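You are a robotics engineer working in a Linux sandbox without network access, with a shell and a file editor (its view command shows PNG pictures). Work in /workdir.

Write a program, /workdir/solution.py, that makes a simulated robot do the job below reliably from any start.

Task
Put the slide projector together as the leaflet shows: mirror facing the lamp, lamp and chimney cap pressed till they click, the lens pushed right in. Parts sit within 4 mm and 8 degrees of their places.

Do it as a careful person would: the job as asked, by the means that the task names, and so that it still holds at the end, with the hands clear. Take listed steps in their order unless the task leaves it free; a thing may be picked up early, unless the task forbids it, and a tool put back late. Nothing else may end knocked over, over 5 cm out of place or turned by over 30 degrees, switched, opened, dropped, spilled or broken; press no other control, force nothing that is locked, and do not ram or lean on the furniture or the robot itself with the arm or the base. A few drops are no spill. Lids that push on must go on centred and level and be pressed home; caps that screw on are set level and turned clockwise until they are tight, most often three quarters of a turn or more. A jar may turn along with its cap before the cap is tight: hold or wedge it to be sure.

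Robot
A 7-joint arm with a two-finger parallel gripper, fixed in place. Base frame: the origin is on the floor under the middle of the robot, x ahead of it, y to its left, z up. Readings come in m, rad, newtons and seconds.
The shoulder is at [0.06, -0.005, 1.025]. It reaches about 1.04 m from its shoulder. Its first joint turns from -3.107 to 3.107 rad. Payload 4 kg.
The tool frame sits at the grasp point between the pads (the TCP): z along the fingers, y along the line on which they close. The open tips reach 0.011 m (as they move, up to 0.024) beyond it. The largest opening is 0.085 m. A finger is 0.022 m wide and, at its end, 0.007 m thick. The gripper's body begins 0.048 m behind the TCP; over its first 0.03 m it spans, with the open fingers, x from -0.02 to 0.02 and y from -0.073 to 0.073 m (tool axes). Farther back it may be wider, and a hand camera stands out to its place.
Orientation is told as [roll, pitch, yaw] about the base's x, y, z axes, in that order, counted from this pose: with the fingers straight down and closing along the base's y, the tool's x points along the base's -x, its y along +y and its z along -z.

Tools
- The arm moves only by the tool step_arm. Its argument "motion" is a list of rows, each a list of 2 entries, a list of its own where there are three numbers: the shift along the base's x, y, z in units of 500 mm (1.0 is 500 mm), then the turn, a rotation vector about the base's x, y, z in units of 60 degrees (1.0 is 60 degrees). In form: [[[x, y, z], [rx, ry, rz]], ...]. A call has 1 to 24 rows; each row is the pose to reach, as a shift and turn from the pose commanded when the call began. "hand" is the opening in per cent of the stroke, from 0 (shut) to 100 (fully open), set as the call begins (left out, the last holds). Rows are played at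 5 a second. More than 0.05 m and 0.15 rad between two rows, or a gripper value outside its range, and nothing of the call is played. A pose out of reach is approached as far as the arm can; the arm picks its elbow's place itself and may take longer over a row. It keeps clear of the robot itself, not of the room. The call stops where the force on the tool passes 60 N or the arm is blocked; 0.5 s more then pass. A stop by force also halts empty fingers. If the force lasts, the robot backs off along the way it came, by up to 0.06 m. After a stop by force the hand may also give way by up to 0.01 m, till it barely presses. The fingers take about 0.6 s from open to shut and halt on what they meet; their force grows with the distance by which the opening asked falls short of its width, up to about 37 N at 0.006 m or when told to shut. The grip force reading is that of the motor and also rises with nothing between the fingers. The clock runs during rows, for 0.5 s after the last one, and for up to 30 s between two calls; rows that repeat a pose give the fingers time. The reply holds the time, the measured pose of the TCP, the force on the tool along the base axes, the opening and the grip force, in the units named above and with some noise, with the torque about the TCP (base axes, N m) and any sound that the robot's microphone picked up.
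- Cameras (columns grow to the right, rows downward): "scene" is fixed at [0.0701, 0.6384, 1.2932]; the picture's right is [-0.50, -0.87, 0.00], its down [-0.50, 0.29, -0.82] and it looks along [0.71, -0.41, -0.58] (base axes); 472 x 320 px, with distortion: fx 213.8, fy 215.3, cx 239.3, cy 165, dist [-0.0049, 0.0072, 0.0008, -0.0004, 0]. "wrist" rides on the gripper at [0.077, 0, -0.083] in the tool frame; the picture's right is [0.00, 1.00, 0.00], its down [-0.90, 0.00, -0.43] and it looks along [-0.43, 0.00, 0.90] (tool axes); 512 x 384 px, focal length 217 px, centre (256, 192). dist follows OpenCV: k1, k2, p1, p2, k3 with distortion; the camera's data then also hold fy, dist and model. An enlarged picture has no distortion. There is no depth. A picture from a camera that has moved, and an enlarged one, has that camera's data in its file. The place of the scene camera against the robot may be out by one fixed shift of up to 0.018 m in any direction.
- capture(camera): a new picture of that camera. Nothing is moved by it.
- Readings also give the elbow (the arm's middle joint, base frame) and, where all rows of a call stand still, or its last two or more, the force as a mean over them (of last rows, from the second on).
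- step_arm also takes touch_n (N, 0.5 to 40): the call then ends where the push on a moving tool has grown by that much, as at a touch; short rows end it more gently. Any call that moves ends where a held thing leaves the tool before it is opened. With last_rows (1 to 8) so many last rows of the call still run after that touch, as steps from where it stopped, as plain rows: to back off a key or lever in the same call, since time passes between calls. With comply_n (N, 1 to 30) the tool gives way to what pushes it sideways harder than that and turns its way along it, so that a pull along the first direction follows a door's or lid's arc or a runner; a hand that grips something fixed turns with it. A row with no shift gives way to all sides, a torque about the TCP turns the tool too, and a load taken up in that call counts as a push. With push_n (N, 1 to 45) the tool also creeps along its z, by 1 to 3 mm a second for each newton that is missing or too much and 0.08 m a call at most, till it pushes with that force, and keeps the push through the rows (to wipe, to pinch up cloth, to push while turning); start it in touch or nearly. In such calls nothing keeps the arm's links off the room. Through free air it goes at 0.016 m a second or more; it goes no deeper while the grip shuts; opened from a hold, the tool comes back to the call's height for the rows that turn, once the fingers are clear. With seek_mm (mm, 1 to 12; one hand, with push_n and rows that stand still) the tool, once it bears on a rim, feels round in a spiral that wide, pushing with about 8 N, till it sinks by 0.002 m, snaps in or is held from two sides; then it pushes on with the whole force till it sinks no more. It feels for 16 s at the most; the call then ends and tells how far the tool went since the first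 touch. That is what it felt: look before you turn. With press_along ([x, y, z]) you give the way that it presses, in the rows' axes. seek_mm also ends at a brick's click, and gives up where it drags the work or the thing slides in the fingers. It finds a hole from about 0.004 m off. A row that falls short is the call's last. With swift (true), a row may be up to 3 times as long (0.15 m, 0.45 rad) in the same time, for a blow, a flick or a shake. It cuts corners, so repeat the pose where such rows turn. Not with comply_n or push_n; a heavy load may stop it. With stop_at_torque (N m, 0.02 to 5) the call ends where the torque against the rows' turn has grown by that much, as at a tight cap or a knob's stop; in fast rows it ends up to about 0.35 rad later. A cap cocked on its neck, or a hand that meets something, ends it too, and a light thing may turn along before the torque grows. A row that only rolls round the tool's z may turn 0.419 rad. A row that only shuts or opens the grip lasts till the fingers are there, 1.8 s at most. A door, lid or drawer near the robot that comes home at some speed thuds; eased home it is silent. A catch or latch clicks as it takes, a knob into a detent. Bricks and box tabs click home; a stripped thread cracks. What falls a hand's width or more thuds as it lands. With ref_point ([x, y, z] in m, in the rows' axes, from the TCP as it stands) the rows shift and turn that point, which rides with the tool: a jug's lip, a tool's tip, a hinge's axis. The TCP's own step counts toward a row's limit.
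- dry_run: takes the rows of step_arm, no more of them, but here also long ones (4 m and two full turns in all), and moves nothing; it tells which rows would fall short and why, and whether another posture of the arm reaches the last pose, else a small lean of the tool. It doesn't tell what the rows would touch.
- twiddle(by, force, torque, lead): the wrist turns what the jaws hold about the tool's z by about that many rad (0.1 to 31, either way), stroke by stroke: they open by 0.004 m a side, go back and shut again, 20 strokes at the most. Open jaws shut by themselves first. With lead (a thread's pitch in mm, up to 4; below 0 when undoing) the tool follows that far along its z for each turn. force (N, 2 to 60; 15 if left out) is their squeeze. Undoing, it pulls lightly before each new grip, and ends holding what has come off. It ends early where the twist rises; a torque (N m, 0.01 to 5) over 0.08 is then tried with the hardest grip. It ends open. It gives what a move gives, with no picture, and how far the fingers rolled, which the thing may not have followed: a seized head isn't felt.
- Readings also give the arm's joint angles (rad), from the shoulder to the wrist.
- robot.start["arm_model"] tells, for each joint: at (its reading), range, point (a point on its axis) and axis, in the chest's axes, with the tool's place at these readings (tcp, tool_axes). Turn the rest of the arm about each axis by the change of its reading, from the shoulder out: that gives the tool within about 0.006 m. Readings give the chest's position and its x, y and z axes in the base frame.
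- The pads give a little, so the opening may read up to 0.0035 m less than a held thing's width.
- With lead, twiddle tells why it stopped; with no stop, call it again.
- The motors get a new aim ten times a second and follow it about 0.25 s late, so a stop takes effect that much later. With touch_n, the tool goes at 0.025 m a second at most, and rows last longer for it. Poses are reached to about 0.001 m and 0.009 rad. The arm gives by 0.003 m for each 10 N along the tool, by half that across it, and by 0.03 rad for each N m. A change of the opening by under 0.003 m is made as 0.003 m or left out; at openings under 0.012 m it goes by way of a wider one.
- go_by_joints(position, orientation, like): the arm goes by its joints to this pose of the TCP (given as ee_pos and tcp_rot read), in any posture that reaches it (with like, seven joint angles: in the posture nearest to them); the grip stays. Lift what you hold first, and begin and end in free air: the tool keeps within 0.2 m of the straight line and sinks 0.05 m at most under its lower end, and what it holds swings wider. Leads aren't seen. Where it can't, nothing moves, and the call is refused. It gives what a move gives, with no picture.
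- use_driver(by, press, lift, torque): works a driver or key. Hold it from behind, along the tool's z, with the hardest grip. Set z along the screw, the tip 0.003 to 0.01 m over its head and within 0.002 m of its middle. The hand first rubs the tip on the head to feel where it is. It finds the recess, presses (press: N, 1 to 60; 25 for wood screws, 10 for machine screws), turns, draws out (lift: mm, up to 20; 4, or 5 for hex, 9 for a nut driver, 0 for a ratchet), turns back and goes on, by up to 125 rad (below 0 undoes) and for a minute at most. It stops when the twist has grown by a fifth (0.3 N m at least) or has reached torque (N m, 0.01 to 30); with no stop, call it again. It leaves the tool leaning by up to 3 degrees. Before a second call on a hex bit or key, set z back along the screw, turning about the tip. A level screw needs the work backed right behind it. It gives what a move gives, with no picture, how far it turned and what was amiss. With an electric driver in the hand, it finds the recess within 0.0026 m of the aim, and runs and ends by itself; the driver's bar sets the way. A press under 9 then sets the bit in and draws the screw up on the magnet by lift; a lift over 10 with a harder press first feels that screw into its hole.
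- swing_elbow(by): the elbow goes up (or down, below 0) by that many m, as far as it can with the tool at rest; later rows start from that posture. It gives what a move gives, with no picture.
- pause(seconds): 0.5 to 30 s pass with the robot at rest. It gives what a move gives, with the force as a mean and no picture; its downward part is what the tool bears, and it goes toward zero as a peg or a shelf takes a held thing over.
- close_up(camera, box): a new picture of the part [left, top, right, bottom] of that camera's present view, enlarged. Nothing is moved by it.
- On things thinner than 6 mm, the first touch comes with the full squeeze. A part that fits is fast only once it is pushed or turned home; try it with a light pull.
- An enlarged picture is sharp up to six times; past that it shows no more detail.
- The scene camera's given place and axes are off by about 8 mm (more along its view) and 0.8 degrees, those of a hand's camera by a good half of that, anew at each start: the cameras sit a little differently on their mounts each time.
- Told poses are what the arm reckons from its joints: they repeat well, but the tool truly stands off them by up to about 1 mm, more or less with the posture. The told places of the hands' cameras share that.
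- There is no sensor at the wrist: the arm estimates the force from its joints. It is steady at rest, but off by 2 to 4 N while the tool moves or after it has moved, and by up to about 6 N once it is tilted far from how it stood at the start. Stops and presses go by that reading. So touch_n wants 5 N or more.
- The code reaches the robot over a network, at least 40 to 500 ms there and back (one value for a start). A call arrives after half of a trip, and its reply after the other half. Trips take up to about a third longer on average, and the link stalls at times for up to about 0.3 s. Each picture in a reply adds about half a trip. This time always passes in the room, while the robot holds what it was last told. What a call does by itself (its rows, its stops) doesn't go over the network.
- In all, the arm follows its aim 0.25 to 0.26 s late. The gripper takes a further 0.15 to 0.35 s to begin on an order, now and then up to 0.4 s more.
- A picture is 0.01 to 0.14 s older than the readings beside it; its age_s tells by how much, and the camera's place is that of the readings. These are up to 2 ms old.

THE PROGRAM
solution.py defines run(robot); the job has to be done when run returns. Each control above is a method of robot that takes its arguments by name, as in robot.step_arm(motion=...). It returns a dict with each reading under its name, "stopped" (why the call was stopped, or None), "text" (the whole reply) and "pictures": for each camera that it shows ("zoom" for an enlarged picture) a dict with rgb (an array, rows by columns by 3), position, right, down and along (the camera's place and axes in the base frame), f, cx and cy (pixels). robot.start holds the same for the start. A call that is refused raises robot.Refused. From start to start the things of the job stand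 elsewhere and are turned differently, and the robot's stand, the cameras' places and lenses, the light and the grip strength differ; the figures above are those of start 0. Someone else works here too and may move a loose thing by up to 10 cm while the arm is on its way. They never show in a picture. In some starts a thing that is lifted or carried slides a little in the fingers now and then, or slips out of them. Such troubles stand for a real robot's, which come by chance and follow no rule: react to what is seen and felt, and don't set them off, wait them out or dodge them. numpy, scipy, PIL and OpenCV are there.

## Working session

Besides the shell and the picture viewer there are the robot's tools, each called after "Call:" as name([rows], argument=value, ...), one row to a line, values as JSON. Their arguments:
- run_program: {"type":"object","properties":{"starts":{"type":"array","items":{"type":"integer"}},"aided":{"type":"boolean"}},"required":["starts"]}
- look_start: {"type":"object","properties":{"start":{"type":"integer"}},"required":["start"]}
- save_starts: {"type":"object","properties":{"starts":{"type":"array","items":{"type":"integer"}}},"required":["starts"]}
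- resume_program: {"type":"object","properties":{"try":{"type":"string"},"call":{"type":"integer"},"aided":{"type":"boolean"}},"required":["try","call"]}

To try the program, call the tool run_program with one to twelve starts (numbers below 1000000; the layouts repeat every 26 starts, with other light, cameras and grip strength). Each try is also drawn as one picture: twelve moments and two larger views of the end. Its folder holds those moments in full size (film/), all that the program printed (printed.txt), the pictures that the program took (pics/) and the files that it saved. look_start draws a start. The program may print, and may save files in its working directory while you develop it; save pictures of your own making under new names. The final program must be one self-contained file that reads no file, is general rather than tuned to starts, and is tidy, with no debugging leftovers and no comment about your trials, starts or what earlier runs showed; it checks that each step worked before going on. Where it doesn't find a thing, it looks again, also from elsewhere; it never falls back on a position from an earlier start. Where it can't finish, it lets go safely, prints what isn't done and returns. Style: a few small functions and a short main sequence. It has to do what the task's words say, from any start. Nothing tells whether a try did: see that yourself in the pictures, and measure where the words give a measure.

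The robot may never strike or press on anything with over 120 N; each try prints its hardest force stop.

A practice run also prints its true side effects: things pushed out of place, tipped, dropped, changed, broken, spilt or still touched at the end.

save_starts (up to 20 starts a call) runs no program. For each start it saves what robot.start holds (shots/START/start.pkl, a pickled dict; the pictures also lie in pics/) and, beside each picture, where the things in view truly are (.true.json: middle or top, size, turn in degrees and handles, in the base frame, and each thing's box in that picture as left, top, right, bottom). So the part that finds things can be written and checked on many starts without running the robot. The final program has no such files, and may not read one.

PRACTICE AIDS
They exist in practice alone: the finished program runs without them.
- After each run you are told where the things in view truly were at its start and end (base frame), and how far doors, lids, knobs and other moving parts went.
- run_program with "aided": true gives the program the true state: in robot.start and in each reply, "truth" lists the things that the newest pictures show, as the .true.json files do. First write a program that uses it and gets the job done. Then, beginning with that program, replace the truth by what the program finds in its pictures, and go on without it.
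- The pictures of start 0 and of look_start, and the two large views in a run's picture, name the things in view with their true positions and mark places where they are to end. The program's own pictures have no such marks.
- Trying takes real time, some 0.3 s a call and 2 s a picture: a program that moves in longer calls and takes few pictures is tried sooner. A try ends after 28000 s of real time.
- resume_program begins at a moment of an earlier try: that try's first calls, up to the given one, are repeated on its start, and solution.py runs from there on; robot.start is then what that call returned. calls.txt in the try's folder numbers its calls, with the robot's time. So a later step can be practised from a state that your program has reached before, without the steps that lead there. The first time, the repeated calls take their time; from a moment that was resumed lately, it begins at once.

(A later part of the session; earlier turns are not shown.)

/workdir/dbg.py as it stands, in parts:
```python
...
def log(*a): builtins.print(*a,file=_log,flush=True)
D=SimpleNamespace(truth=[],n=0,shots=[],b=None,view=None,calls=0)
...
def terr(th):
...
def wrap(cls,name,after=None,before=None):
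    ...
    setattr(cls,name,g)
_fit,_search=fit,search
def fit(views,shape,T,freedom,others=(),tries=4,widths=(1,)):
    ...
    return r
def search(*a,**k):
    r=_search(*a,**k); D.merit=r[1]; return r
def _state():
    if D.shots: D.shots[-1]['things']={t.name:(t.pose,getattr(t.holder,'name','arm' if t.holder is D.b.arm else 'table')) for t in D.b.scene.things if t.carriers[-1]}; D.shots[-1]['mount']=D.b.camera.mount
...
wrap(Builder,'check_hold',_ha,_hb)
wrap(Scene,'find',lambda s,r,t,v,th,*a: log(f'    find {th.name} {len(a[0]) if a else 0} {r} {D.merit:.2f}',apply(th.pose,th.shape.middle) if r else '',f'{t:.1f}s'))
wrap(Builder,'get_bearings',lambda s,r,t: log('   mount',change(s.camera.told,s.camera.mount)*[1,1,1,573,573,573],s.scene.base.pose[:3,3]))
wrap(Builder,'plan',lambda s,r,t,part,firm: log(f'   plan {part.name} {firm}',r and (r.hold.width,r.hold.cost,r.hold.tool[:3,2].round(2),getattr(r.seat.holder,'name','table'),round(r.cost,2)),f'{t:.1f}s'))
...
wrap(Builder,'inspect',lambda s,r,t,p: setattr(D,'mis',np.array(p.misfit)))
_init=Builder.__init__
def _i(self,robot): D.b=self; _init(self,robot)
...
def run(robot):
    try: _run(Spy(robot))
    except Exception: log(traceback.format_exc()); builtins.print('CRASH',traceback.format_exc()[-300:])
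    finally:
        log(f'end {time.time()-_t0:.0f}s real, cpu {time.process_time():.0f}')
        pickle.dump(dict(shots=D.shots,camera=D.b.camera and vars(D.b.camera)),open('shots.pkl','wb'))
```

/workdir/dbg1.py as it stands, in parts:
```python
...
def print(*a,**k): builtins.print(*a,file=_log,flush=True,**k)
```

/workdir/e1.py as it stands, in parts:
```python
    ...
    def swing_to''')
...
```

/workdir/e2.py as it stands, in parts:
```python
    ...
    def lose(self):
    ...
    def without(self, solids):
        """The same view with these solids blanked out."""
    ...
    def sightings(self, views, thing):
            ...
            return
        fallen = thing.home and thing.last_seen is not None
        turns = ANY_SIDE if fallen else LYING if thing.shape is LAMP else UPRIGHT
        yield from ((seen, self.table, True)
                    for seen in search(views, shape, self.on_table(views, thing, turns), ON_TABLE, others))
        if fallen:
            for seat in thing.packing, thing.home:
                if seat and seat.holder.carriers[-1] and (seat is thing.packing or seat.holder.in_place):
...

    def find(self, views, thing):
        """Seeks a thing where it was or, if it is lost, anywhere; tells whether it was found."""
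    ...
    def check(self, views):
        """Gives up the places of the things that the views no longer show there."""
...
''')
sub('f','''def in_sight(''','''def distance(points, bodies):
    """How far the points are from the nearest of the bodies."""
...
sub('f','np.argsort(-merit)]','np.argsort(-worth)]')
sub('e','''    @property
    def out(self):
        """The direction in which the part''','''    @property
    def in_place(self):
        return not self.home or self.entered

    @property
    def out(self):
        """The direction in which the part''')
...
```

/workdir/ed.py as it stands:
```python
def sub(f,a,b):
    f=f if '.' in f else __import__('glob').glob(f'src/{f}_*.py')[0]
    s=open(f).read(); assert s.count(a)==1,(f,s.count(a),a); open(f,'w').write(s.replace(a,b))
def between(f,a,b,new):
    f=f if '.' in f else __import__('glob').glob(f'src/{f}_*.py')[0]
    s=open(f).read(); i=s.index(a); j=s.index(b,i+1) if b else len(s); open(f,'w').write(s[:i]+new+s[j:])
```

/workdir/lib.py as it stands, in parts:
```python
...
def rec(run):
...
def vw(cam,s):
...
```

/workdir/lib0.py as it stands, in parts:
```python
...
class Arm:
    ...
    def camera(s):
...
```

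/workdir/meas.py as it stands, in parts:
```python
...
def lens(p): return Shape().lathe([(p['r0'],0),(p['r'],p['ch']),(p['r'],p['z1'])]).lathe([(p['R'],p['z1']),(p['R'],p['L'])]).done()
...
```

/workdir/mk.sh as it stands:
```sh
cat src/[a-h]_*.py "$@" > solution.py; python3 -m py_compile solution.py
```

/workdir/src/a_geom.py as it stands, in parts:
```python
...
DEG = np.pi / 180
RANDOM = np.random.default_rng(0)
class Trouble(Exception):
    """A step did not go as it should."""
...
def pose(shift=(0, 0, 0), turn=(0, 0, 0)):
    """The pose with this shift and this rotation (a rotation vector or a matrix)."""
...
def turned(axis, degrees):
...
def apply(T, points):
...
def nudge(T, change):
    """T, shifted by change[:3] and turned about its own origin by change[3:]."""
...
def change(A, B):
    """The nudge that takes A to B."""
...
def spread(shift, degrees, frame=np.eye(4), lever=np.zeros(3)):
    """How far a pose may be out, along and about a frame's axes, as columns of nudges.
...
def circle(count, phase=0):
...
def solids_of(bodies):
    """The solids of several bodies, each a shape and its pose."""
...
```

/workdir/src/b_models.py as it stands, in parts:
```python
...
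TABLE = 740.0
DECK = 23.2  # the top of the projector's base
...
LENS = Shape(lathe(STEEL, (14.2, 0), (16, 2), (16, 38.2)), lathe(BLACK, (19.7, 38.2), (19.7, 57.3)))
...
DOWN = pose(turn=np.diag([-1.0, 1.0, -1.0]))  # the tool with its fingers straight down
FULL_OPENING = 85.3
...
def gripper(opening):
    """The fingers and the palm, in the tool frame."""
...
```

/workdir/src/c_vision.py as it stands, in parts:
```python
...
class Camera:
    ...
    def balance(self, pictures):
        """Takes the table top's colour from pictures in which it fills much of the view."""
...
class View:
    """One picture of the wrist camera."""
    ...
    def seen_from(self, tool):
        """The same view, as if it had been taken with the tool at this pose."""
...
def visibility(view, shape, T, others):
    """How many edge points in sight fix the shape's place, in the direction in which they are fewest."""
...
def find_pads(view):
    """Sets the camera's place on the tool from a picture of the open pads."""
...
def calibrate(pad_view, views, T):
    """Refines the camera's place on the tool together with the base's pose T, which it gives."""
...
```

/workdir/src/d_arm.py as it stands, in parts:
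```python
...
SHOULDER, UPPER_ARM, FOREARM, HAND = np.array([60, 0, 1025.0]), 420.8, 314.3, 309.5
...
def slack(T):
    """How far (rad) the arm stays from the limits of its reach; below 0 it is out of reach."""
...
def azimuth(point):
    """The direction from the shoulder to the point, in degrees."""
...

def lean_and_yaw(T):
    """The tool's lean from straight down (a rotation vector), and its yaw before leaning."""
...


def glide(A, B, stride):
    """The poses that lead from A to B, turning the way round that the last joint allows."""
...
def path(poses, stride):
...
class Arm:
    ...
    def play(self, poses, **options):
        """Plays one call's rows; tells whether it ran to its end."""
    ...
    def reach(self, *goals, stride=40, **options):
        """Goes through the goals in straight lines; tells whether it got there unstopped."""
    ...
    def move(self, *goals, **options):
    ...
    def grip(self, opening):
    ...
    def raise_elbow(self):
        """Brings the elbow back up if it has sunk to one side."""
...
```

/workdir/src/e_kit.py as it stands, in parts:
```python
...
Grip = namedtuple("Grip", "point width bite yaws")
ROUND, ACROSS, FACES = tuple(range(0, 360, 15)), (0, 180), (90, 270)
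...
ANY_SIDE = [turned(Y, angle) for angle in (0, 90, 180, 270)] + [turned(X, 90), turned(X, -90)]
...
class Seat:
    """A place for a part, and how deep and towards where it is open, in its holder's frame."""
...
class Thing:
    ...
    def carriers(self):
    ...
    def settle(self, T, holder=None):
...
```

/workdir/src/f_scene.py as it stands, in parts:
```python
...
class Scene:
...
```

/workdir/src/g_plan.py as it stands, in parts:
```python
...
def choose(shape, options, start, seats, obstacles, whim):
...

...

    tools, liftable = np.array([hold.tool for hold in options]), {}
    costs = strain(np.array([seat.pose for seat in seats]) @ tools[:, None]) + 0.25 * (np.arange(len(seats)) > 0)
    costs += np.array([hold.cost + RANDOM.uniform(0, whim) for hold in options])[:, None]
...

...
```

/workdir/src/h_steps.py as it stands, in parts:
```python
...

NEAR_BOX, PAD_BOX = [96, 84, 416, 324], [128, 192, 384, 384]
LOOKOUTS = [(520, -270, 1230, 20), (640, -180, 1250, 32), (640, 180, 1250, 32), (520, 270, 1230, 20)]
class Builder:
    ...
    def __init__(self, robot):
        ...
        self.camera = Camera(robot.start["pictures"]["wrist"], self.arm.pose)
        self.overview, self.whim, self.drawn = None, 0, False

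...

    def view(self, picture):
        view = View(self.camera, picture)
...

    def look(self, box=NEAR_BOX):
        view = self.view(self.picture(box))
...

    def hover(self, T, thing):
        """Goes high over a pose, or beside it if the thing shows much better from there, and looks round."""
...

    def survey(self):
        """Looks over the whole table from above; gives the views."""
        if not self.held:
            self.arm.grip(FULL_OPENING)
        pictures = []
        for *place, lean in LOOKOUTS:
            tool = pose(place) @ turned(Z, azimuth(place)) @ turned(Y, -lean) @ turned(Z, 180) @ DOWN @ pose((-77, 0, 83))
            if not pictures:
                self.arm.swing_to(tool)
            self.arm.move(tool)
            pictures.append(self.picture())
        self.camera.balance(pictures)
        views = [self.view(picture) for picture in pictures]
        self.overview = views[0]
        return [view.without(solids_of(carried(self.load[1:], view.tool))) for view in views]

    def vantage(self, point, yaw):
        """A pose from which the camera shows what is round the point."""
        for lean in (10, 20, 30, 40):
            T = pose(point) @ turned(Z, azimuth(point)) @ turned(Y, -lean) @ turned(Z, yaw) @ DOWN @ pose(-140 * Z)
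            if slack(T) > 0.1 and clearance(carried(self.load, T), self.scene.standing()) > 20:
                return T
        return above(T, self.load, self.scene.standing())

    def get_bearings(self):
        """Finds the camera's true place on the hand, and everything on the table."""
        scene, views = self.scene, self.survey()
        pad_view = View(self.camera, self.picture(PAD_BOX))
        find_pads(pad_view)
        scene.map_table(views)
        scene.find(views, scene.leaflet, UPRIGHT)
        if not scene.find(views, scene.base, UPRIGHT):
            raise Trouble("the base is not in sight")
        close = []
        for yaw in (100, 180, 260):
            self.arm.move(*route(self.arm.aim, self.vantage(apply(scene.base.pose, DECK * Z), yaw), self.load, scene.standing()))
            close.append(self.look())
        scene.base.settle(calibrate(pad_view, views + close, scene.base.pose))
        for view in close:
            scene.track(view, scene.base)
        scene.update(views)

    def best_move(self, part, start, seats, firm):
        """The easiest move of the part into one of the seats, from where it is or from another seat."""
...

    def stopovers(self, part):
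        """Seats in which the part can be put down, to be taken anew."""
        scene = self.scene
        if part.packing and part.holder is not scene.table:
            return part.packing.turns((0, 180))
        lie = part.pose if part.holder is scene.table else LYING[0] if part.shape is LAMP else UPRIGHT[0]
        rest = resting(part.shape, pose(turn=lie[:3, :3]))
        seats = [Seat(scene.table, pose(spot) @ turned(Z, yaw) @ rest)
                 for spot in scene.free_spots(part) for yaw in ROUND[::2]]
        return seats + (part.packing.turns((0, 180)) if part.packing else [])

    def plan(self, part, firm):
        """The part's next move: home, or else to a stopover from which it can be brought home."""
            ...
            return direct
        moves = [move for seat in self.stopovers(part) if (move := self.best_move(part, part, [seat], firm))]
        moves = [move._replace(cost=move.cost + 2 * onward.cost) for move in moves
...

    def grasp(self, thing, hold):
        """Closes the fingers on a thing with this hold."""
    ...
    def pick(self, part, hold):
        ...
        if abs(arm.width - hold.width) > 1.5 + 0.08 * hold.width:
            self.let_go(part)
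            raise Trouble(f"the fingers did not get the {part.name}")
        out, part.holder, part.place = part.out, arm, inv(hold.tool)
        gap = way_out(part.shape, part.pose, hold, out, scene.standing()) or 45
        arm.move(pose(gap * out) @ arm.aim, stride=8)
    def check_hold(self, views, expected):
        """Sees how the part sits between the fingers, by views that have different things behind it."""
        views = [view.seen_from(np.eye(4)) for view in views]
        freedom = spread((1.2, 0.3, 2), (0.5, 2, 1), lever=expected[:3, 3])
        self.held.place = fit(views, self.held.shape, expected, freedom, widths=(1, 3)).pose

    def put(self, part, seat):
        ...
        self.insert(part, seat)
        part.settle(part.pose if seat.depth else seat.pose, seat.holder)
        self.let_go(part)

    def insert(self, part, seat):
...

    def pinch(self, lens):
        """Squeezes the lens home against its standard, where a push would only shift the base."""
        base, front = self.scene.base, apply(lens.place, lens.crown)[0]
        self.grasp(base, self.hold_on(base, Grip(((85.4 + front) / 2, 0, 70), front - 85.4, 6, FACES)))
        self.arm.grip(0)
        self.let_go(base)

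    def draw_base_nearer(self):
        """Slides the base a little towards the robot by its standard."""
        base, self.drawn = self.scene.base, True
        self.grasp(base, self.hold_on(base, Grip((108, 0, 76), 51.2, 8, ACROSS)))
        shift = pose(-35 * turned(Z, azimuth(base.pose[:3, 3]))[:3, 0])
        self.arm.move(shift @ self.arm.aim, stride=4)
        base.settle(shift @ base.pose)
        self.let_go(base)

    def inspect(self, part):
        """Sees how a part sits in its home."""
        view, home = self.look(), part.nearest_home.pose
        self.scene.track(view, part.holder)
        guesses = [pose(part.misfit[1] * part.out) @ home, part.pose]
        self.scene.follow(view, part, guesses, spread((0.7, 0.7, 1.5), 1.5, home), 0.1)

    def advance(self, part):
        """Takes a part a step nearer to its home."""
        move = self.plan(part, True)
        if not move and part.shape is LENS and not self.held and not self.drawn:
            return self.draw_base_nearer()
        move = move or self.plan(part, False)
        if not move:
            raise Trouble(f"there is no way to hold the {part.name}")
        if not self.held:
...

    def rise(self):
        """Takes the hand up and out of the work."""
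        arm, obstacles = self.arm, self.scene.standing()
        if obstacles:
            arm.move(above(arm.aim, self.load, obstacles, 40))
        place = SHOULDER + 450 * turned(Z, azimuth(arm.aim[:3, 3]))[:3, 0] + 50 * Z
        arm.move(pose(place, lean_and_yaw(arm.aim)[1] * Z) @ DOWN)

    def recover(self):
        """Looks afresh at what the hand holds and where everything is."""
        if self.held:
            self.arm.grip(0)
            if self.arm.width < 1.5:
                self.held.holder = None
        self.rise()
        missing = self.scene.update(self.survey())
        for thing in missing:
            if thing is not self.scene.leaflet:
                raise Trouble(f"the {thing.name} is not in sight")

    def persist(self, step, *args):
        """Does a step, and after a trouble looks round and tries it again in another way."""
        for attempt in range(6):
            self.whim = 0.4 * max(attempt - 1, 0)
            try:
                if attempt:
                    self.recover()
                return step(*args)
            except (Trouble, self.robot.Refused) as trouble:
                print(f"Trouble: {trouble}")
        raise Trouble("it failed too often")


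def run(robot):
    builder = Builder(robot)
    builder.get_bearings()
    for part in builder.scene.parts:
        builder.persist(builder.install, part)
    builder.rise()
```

```bash
cd /workdir; cat > e3.py <<'E'
from ed import *
between('h','    def hover','    def survey','''    def viewpoint(self, T, thing):
        """The first pose at or round T from which the thing shows well, or else the best."""
        scene, sights = self.scene, []
        view = self.sample.without(solids_of([(gripper(round(self.arm.width)), self.sample.tool)]))
        shifts = [0 * X] + [gap * side for gap in (50, 100, 160) for side in circle(8)]
        for yaw, shift in product((0, 50, -50, 100, -100), shifts):
            tool = nudge(T, np.r_[shift, yaw * DEG * Z])
            if not sights or (slack(tool) > 0.1 and clearance(carried(self.load, tool), scene.standing()) > 15):
                others = carried(self.load[1:], tool) + scene.standing(thing)
                sights.append((visibility(view.seen_from(tool), scene.group(thing), thing.pose, others), tool))
                if sights[-1][0] > 0.15 * norm(thing.shape.high - thing.shape.low):
                    break
        return max(sights, key=lambda sight: sight[0])[1]

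    def fly(self, T):
        self.arm.move(*route(self.arm.aim, T, self.load, self.scene.standing()))

    def hover(self, T, thing):
        """Goes high over a pose, or to where the thing shows better, and looks round."""
        over = above(T, self.load, self.scene.standing())
        self.fly(self.viewpoint(over, thing.carriers[-2]) if thing else over)
        self.arm.raise_elbow()
        view = self.look(None)
        self.scene.watch(view)
        if thing:
            self.scene.track(view, thing)
        return view

''')
between('h','    def survey','    def best_move','''    def survey(self):
        """Looks over the whole table from above; gives the views."""
        if not self.held:
            self.arm.grip(FULL_OPENING)
        pictures = []
        for *place, lean in LOOKOUTS:
            place = place + self.whim * RANDOM.uniform(-40, 40, 3)
            tool = facing(place, lean, 180) @ pose(-self.camera.told[:3, 3])
            if not pictures:
                self.arm.swing_to(tool)
            self.arm.move(tool)
            pictures.append(self.picture())
        self.camera.balance(pictures)
        self.sample = View(self.camera, pictures[0])
        return [self.view(picture, self.load[1:]) for picture in pictures]

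    def look_round(self, point, box=None):
        """Views of what is round a point, from three sides."""
        views, depth = [], max(apply(T, shape.corners)[:, 2].max() for shape, T in self.load)
        for yaw in (100, 180, 260):
            tools = [facing(point, lean, yaw) @ pose(-(130 + depth) * Z) for lean in (10, 20, 30, 40, 50)]
            tool = next((tool for tool in tools if slack(tool) > 0.15), None)
            if tool is not None:
                self.fly(above(tool, self.load, self.scene.standing()))
                views.append(self.view(self.picture(box), self.load[1:]))
        return views

    def take_stock(self, views):
        """Finds whatever has moved or is missing, looking closely where a part was last seen."""
        scene = self.scene
        scene.check(views)
        for thing in sorted(scene.things, key=lambda thing: -norm(thing.shape.high - thing.shape.low)):
            if not thing.holder:
                close = self.look_round((*thing.last_seen[:2], TABLE + 50)) if thing.fallen else []
                if not scene.find(views + close, thing) and thing is not scene.leaflet:
                    raise Trouble(f"the {thing.name} is not in sight")

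    def get_bearings(self):
        """Finds the camera's true place on the hand, and everything on the table."""
        scene, views = self.scene, self.survey()
        pad_view = View(self.camera, self.picture(PAD_BOX))
        find_pads(pad_view)
        scene.map_table(views)
        scene.find(views, scene.leaflet)
        if not scene.find(views, scene.base):
            raise Trouble("the base is not in sight")
        close = self.look_round(apply(scene.base.pose, DECK * Z), NEAR_BOX)
        scene.base.settle(calibrate(pad_view, views + close, scene.base.pose))
        for view in close:
            scene.track(view, scene.base)
        self.take_stock(views)

''')
between('h','    def view(self','    def look(','''    def view(self, picture, held=()):
        """A picture with the gripper and these held bodies blanked out."""
        view = View(self.camera, picture)
        return view.without(solids_of(carried([(gripper(round(self.arm.width)), np.eye(4)), *held], view.tool)))

''')
sub('h','self.overview, self.whim, self.drawn = None, 0, False','self.sample, self.whim, self.pulls = None, 0, 0')
sub('d','''def lean_and_yaw''','''def facing(point, lean, yaw):
    """The tool at this point, leant away from the robot and turned about its z, in degrees."""
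    return pose(point) @ turned(Z, azimuth(point)) @ turned(Y, -lean) @ turned(Z, yaw) @ DOWN


def lean_and_yaw''')
sub('e','''    @property
    def in_place''','''    @property
    def fallen(self):
        """Whether it is a part that has been lost, and may lie in any way."""
        return bool(self.home) and self.last_seen is not None

    @property
    def in_place''')
sub('f','''        fallen = thing.home and thing.last_seen is not None
        turns = ANY_SIDE if fallen else''','''        turns = ANY_SIDE if thing.fallen else''')
sub('f','        if fallen:\n','        if thing.fallen:\n')
between('h','    def stopovers','    def plan','''    def stopovers(self, part):
        """Seats in which the part can be put down, to be taken anew."""
        scene, packings = self.scene, part.packing.turns((0, 180)) if part.packing else []
        rests = [rest for rest in (resting(part.shape, turn) for turn in ANY_SIDE) if steady(part.shape, rest)]
        rests = sorted(rests, key=lambda rest: -rest[2, :3] @ part.pose[2, :3])[:1 if part.level else 2]
        yield packings
        yield [Seat(scene.table, pose(spot) @ turned(Z, yaw) @ rest)
               for spot in scene.free_spots(part) for yaw in ROUND[::2] for rest in rests]

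''')
between('h','        moves = [move for seat in self.stopovers','    def grasp','''        for seats in self.stopovers(part):
            moves = [move for seat in seats if (move := self.best_move(part, part, [seat], firm))]
            moves = [move._replace(cost=move.cost + 2 * onward.cost) for move in moves
                     if (onward := self.best_move(part, move.seat, homes, firm))]
            if moves:
                return min(moves, key=lambda move: move.cost)
        return None

''')
sub('f','''def distance(points''','''def steady(shape, rest):
    """Whether the shape is unlikely to topple from this pose on the floor."""
    size = np.ptp(apply(rest, shape.corners), axis=0)
    return size[2] < 1.15 * size[:2].min()


def distance(points''')
sub('g','0.25 * (np.arange(len(seats)) > 0)','0.8 * (np.arange(len(seats)) > 0)')
sub('h','''        out, part.holder, part.place = part.out, arm, inv(hold.tool)
''','''        out, part.holder, part.place = part.out, arm, inv(hold.tool)
''')
sub('h','''        part.settle(part.pose if seat.depth else seat.pose, seat.holder)
''','''        part.settle(part.pose if seat.depth else seat.pose, seat.holder)
        part.level = part.shape is not LENS or seat.depth > 0
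''')
between('h','    def pinch','    def inspect','''    def pinch(self, lens):
        """Squeezes the lens home against its standard, where a push would only shift the base."""
        base, front = self.scene.base, apply(lens.place, lens.crown)[0]
        self.grasp(base, self.hold_on(base, Grip(((85.4 + front) / 2, 0, 70), front - 85.4, 6, FACES)))
        self.arm.grip(0)
        self.let_go(base)

    def far_off(self, part, pulls):
        """Whether the part's home is near the end of the reach, and the base may be drawn in once more."""
        return not self.held and self.pulls < pulls and norm((part.home.pose[:3, 3] - SHOULDER)[:2]) > 680

    def draw_base_nearer(self):
        """Slides the base a little towards the robot by its standard."""
        arm, base = self.arm, self.scene.base
        self.pulls += 1
        self.grasp(base, self.hold_on(base, Grip((108, 0, 76), 51.2, 8, ACROSS)))
        place = inv(arm.pose) @ base.pose
        arm.move(pose(-26 * turned(Z, azimuth(base.pose[:3, 3]))[:3, 0]) @ arm.aim, stride=4)
        base.settle(pose((arm.pose @ place - base.pose)[:3, 3] * (1, 1, 0)) @ base.pose)
        self.let_go(base)
        self.hover(arm.aim, base)

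''')
between('h','        move = self.plan(part, True)\n','        if not move:\n            raise','''        move = self.plan(part, True) or (not self.far_off(part, 2) and self.plan(part, False))
        if not move and self.far_off(part, 5):
            return self.draw_base_nearer()
''')
between('h','    def rise',None,'''    def rise(self):
        """Takes the hand up and out of the work."""
        arm, obstacles = self.arm, self.scene.standing()
        try:
            over = above(arm.aim, self.load, obstacles, 40) if obstacles else arm.aim
        except Trouble:
            over = raised(arm.aim, 100)
        arm.reach(over)
        place = SHOULDER + 450 * turned(Z, azimuth(arm.aim[:3, 3]))[:3, 0] + 50 * Z
        arm.move(pose(place, lean_and_yaw(arm.aim)[1] * Z) @ DOWN)

    def recover(self):
        """Looks afresh at what the hand holds and where everything is."""
        if self.held:
            self.arm.grip(0)
            if self.arm.width < 1.5:
                self.held.lose()
        self.rise()
        if self.scene.top is not None:
            self.take_stock(self.survey())

    def persist(self, step, *args):
        """Does a step, and after a trouble looks round and tries it again in another way."""
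        for attempt in range(8):
            self.whim = min(0.3 * max(attempt - 1, 0), 1)
            try:
                if attempt:
                    self.recover()
                return step(*args)
            except (Trouble, self.robot.Refused) as trouble:
                print(f"Trouble: {trouble}")
        raise Trouble("it failed too often")


def run(robot):
    builder = Builder(robot)
    builder.persist(builder.get_bearings)
    for part in builder.scene.parts:
        builder.persist(builder.install, part)
    builder.rise()
''')
sub('h','''            self.let_go(part)
            raise Trouble(f"the fingers did not get''','''            self.let_go(part)
            part.lose()
            raise Trouble(f"the fingers did not get''')
E
python3 e3.py; sh mk.sh dbg.py; cat > ih.py <<'E'
# collects in-hand cases (two views, planned hold, true centre in the tool frame)
from lib import *
sc=Scene(); S={t.name:t.shape for t in sc.things}
TN={'hood':'lamp hood','lamp':'projector lamp','mirror':'lamp mirror','lens':'projection lens','rear condenser':'condenser lens','front condenser':'condenser lens','first slide':'mountain slide','second slide':'mountain slide'}
def cases(runs):
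  for run in runs:
    shots,cam=rec(run); prev=None
    for s in shots:
        held=[n for n,(T,h) in s.get('things',{}).items() if h=='arm']
        F=[f for f in s.get('fits',[]) if held and f[0]==held[0] and norm(f[1][:3,3])<200]
        if not F: prev=None; continue
        n=held[0]; cam.mount=s['mount']; v=vw(cam,s); E=F[0][1]
        if prev is not None and s['pic']['f']>250:
            c=[np.array(t['centre'])*1e3 for t in s['truth'] if t['name']==TN.get(n,n)]
            m=apply(v.tool@E,S[n].middle)
            if c: yield run,s['call'],n,[prev,v],E,apply(inv(v.tool),min(c,key=lambda x:norm(x-m)))
        prev=v
E
cat > t3.py <<'E'
from ih import *
runs=sorted(os.path.basename(p) for p in glob.glob('runs/02[56]_*'))[int(sys.argv[1])::2]; R=[]
for run,c,n,views,E,tr in cases(runs):
    g=-views[1].tool[2,:3]; vs=[v.seen_from(np.eye(4)) for v in views]; sh=S[n]; lev=E[:3,3]; res=[]
    for fr,w in ((spread((1.2,.3,2),(.5,2,1),lever=lev),(1,3)),(spread((.5,.3,.5),(.5,.7,.5),lever=lev),(1,)),(spread((.6+2*abs(g[0]),.3,2.5),(.5,2,.5),lever=lev),(1,3))):
        f=fit(vs,sh,E,fr,widths=w); res.append((f.agreement,apply(f.pose,sh.middle)-tr,change(E,f.pose)[4]/DEG))
    R.append((run,c,n,tr-apply(E,sh.middle),res))
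pickle.dump(R,open(f'ih{sys.argv[1]}.pkl','wb'))
E
python3 t3.py 0 & python3 t3.py 1; wait; python3 - <<'E'
import pickle,numpy as np
np.set_printoptions(precision=1,suppress=True)
R=pickle.load(open('/workdir/ih0.pkl','rb'))+pickle.load(open('/workdir/ih1.pkl','rb')); print(len(R))
calm=[r for r in R if np.linalg.norm(r[3])<2.8]
print('prior',np.sqrt(np.mean([r[3]**2 for r in calm],0)))
for k in range(3): print(k,np.sqrt(np.mean([r[4][k][1]**2 for r in calm],0)),np.percentile([np.linalg.norm(r[4][k][1]) for r in calm],[50,90,99]),np.percentile([r[4][k][0]-r[4][1][0] for r in calm],[50,90,100])*100)
for r in R:
    if np.linalg.norm(r[3])>=2.8 or r[4][2][0]-r[4][1][0]>.06: print(r[0][2:],r[2][:9],r[3],*[f'{a:.2f}{e}{t:.0f}' for a,e,t in r[4]])
E
```

```text
139
prior [0.9 0.7 0.8]
0 [0.8 0.6 1. ] [1.3 2.2 3.2] [ 3.3  9.3 26.2]
1 [0.7 0.6 0.7] [1.  1.6 2.4] [0. 0. 0.]
2 [0.9 0.6 1. ] [1.2 2.1 3.4] [ 2.9  9.2 26.1]
5_start0 lamp [1.1 0.9 0.5] 0.72[-2.2 -0.3  1.8]1 0.55[-0.5 -0.5  0.1]1 0.72[-2.2 -0.3  1.9]1
5_start13 slide car [-1.5 -0.3 -1.6] 0.50[-0.9 -0.   3.3]-3 0.46[ 0.4 -0.   1.4]-1 0.54[-0.7 -0.   1.6]-1
5_start2 lamp [0.1 0.1 0.7] 0.65[-0.3  0.1  0. ]-5 0.44[ 0.   0.1 -0.5]-0 0.65[-0.3  0.1  0. ]-5
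5_start2 lamp [-1.4 -0.4 -0.1] 0.64[-0.6  0.5  1.5]-1 0.57[1.  0.5 0. ]-0 0.64[-0.7  0.5  1.6]-1
5_start2 lens [-0.4  0.3  0.3] 0.61[-0.2  0.   0.7]1 0.55[ 0.3 -0.  -0. ]1 0.61[-0.3 -0.   0.8]1
6_start11 lamp [-0.6 -0.4  0.7] 0.67[-1.1  0.3  1.3]-0 0.55[ 0.6  0.4 -0.4]-0 0.67[-1.1  0.3  1.3]-0
6_start11 front con [-0.  -0.2  1.5] 0.67[-0.4  0.2  1.4]-0 0.54[ 0.6  0.3 -0.1]-1 0.67[-0.3  0.2  1.2]-0
6_start11 heat filt [ 1.3 -0.1  4.6] 0.65[-1.   0.   0.9]0 0.38[-1.   0.  -4.4]0 0.65[-1.  0.  1.]0
6_start11 slide car [ 1.7 -0.2 -1.5] 0.73[-0.3 -0.1  0.2]0 0.65[-1.4 -0.   1.4]-0 0.73[-0.2 -0.1  0. ]0
6_start11 first sli [ 1.7  0.1 -0.7] 0.65[ 0.8 -0.1 -1.3]-0 0.46[-1.3 -0.   0.8]0 0.62[ 0.3 -0.  -0.8]1
6_start11 second sl [ 0.5 -0.6 -1.1] 0.57[ 0.3  0.5 -0.2]1 0.50[-0.3  0.6  1. ]0 0.57[ 0.3  0.6 -0.1]1
6_start19 lamp [-1.1 -0.7 -0.1] 0.64[-1.3  0.5  2.2]-2 0.55[0.7 0.6 0.4]0 0.64[-1.3  0.5  2.2]-2
6_start19 lamp [-0.6  0.2  0.8] 0.68[-1.5 -0.4  1.2]0 0.56[ 0.5 -0.3 -0.9]0 0.67[-1.4 -0.4  1.1]0
6_start3 lamp [-2.2 -0.1  0. ] 0.59[0.5 0.  1.1]-0 0.52[ 1.6 -0.  -0.1]-0 0.60[0.6 0.  1. ]-0
6_start3 chimney c [-0.5 -0.8 -0.3] 0.73[-0.9  0.8  0.5]-1 0.66[-0.4  0.8 -0.1]-0 0.73[-0.9  0.8  0.4]-1
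5_start14 lamp [-2.1 -1.2  1.2] 0.71[-0.5  1.4  0.5]0 0.56[ 1.4  1.4 -1.6]0 0.71[-0.6  1.4  0.5]0
5_start14 rear cond [-1.4 -1.1  4.7] 0.44[-0.2  1.5 -0.9]-1 0.38[ 1.2  1.4 -4.7]-0 0.39[ 1.2  1.4 -4.6]0
5_start14 chimney c [-2.3 -0.6  0.2] 0.80[1.8 1.1 0.2]2 0.54[ 2.   0.8 -0. ]0 0.80[1.8 1.1 0.2]2
5_start14 lens [0.2 1.2 0.2] 0.67[ 0.5 -0.8 -0.2]2 0.45[ 0.2 -0.9  0.1]0 0.67[ 0.5 -0.8 -0.2]2
5_start4 chimney c [-1.   0.3  0.5] 0.70[ 0.4 -0.6  0.5]0 0.58[ 0.9 -0.4 -0.2]0 0.70[ 0.4 -0.6  0.4]0
5_start4 first sli [-0.7 -0.5  0. ] 0.50[ 0.9  0.4 -1.3]1 0.43[ 0.7  0.4 -0.1]-0 0.51[ 1.   0.4 -1.7]1
6_start18 lamp [ 0.6 -1.5  0.6] 0.61[-2.5  1.3  1.6]1 0.51[-0.5  1.4 -0.5]1 0.61[-2.6  1.3  1.7]1
6_start18 rear cond [ 0.2 -0.9 -0.5] 0.55[0.6 1.1 1. ]2 0.48[0.2 0.8 0.7]0 0.55[0.6 1.  1. ]2
6_start18 heat filt [-2.  -1.4 11.1] 0.53[0.1 0.7 0.1]-0 0.27[  2.6   1.  -10.7]0 0.56[-0.4  0.7  0.9]-0
6_start18 hood [-7.4 -1.3  1.9] 0.61[0.1 0.9 0.5]-5 0.30[ 7.2  1.2 -1.6]-0 0.61[0.1 0.9 0.6]-5
6_start18 chimney c [ 0.4 -0.2  0.1] 0.75[-0.7 -0.   0.7]0 0.66[-0.4  0.1  0.3]0 0.74[-0.7 -0.   0.7]0
6_start22 lamp [-0.5 -0.4  0.5] 0.62[-1.3  0.1  1.3]-1 0.55[ 0.3  0.2 -0.2]-0 0.62[-1.2  0.1  1.2]-1
6_start22 lamp [-1.5 -0.3  0.4] 0.60[-2.   0.   2.5]-1 0.48[ 1.3  0.1 -0.6]-0 0.60[-2.1  0.   2.6]-1
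6_start22 mirror [-1.1 -0.2  5.4] 0.64[ 1.1 -0.  -4.8]-0 0.58[ 1.3  0.  -5.2]-0 0.63[ 1.1  0.  -4.6]-0
6_start22 rear cond [-1.2 -0.4  5.4] 0.47[ 1.8  0.2 -4.4]-0 0.39[ 1.7  0.2 -5.3]0 0.45[ 2.   0.1 -4.1]0
6_start22 front con [ 0.  -0.1 -4.2] 0.54[-0.5  0.   1.7]-0 0.44[-0.2 -0.   4.1]-0 0.54[-0.3 -0.   1.5]0
6_start22 chimney c [-0.7 -0.4 -0.4] 0.71[-0.2  0.2  1.1]-0 0.62[0.3 0.3 0.5]0 0.71[-0.2  0.2  1.1]-0
6_start22 second sl [-0.2 -0.1 -0.6] 0.54[ 1.4  0.  -0.8]1 0.47[0.6 0.  0.5]0 0.54[ 1.4 -0.  -0.8]1
6_start5 lamp [-0.4  1.   2.5] 0.59[-0.7 -0.5 -0.9]0 0.52[ 0.4 -0.6 -2.2]0 0.59[-0.3 -0.5 -1.3]0
6_start5 front con [-0.1  1.  -1.1] 0.59[ 0.2 -0.8  1.5]-0 0.56[ 0.2 -0.8  1.4]-0 0.63[ 0.2 -0.7  1.5]-0
6_start5 chimney c [-0.8  0.8  0.4] 0.72[ 0.4 -0.2 -0. ]0 0.58[ 0.7 -0.4 -0.3]0 0.72[ 0.4 -0.2 -0. ]0
6_start7 chimney c [ 0.4 -0.6  0.5] 0.66[-0.4  0.2  0.3]-0 0.59[-0.1  0.4 -0.2]0 0.68[-0.3  0.2  0.2]0
6_start9 lamp [-0.1 -0.4  0.5] 0.54[-0.9 -0.2  0.8]-1 0.48[ 0.1  0.  -0.2]-0 0.54[-1.  -0.2  0.8]-1
6_start9 mirror [ 1.4 -0.6 -0.3] 0.69[-0.9  0.2  2. ]-0 0.61[-0.5  0.3  1.3]-0 0.69[-0.9  0.2  2.1]0
6_start9 front con [ 0.7 -1.2 -0. ] 0.58[-1.   0.7  1.3]0 0.53[-0.3  1.   0.4]0 0.60[-1.2  0.7  1.7]1
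6_start9 lens [ 0.6 -0.9 -1.3] 0.54[-0.1  0.4  0.4]-1 0.47[-0.4  0.5  0.9]0 0.54[-0.1  0.4  0.4]-1
```

```bash
cd /workdir; cat > e4.py <<'E'
from ed import *
sub('h','''        views = [view.seen_from(np.eye(4)) for view in views]
        freedom = spread((1.2, 0.3, 2), (0.5, 2, 1), lever=expected[:3, 3])
''','''        sag = 0.6 + 2 * abs(self.arm.pose[2, 0])
        freedom = spread((sag, 0.3, 2.5), (0.5, 2, 0.5), lever=expected[:3, 3])
        views = [view.seen_from(np.eye(4)) for view in views]
''')
between('dbg.py',"def search(*a,**k):","def _state",'''_merit=merit
def merit(views,shape,seen):
    r=_merit(views,shape,seen); D.merits.append((r,seen)); D.merit=r; return r
''')
sub('dbg.py','_fit,_search=fit,search','_fit=fit; D.finds=[]; D.merits=[]')
between('dbg.py',"wrap(Scene,'find'","wrap(Builder,'get_bearings'",'''_vi=View.__init__
def _vinit(self,cam,pic): _vi(self,cam,pic); self.call=next((s['call'] for s in D.shots if s['pic'] is pic),None)
View.__init__=_vinit
def _fb(sc,views,th):
    D.merits=[]; D.merit=0; D.lost=not th.holder
    D.finds.append(dict(name=th.name,call=D.calls,views=[(v.call,np.packbits(v.clear)) for v in views],top=sc.top,mount=D.b.camera.mount,rgb=D.b.camera.table_rgb,
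        state={t.name:(getattr(t.holder,'name','arm' if t.holder is D.b.arm else 'table' if t.holder else None),t.place,t.level,t.last_seen,t.clicked) for t in sc.things}))
def _fa(sc,r,t,views,th):
    if r:
        calls=[v.call for v in views]; D.truth=[x for s in D.shots if s['call'] in calls for x in s['truth']]
    log(f'    find {th.name} {int(D.lost)} {r} {D.merit:.2f}',getattr(th.holder,'name','level' if th.level else 'LOOSE') if r else '',terr(th) if r else '',f'{t:.1f}s')
wrap(Scene,'find',_fa,_fb)
''')
sub('dbg.py',"dict(shots=D.shots,","dict(shots=D.shots,finds=D.finds,")
sub('dbg.py',"builtins.print('CRASH',traceback.format_exc()[-300:])","builtins.print('CRASH',traceback.format_exc()[-60:])")
sub('dbg.py',"_init=Builder.__init__","def print(*a): log('  PRINT',*a)\n_init=Builder.__init__")
E
python3 e4.py; cat > drop.py <<'E'

# ======== practice: drop parts on purpose
_pick=Builder.pick; _dropped=set()
def _dpick(self,part,hold):
    _pick(self,part,hold); arm=self.arm
    if part.name in _dropped or D.rng.random()>0.8: return
    _dropped.add(part.name); up=D.rng.uniform(0,45); side=D.rng.choice([0,6,15,30])*circle(36)[D.rng.integers(36)]
    if up>8: arm.move(raised(arm.aim,up))
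    arm.play(list(glide(arm.aim,pose(2*side+15*Z)@arm.aim,max(norm(side),8)*.7)),hand=float(min(100,(arm.width+12)/.853)))
    log(f'  DROP {part.name} up {up:.0f} side {norm(side):.0f}'); arm.move(raised(arm.aim,40)); raise Trouble('test drop')
Builder.pick=_dpick
def _run(robot):
    b=Builder(robot); D.rng=np.random.default_rng(int(abs(b.arm.pose[:3,3].sum())*1000)+SEED); b.persist(b.get_bearings); bad=[]
    for part in list(b.scene.parts):
        if getattr(part.home.holder,'name','') in bad: continue
        try: b.persist(b.install,part)
        except Trouble:
            bad.append(part.name); log('  FAILED',part.name)
            if b.held: b.arm.grip(85)
            if part.holder is not b.scene.table: b.scene.parts.remove(part)
    builtins.print('failed',bad); b.rise()
SEED=0
E
sed -i 's/for attempt in range(8)/for attempt in range(ATTEMPTS)/; s/^NEAR_BOX, PAD_BOX/ATTEMPTS = 8\nNEAR_BOX, PAD_BOX/' src/h_steps.py; echo "ATTEMPTS=5" >> drop.py; sh mk.sh dbg.py drop.py
cat > t4.py <<'E'
from lib import *
# replays first surveys of recorded runs with the present search
for run in sys.argv[1:]:
    shots,cam=rec(run); cam.mount=[s for s in shots if 'mount' in s][0]['mount']; sc=Scene(); t0=time.time()
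    views=[vw(cam,s) for s in shots[:4]]; sc.map_table(views); o=''
    _m=merit; log=[]
    def merit(v,sh,seen): r=_m(v,sh,seen); log.append((r,apply(seen.pose,sh.middle))); return r
    for th in sorted(sc.things,key=lambda t:-norm(t.shape.high-t.shape.low)):
        if not th.holder:
            log.clear(); r=sc.find(views,th); b=max(log,key=lambda x:x[0]); o+=f' {th.name[:5]} {b[0]:.2f}/{max([x[0] for x in log if norm(x[1]-b[1])>40],default=0):.2f}'
    merit=_m; print(run,o,round(time.time()-t0),flush=True)
E
python3 t4.py 026_start1 026_start10 026_start22 025_start12 > pa.txt 2>&1 & python3 t4.py 026_start5 026_start18 026_start8 025_start4; wait; cat pa.txt
```

```text
Traceback (most recent call last):
  File "/workdir/t4.py", line 10, in <module>
    log.clear(); r=sc.find(views,th); b=max(log,key=lambda x:x[0]); o+=f' {th.name[:5]} {b[0]:.2f}/{max([x[0] for x in log if norm(x[1]-b[1])>40],default=0):.2f}'
                                        ~~~^^^^^^^^^^^^^^^^^^^^^^^
ValueError: max() iterable argument is emptyTraceback (most recent call last):
  File "/workdir/t4.py", line 10, in <module>
    log.clear(); r=sc.find(views,th); b=max(log,key=lambda x:x[0]); o+=f' {th.name[:5]} {b[0]:.2f}/{max([x[0] for x in log if norm(x[1]-b[1])>40],default=0):.2f}'
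                                        ~~~^^^^^^^^^^^^^^^^^^^^^^^
ValueError: max() iterable argument is empty
```

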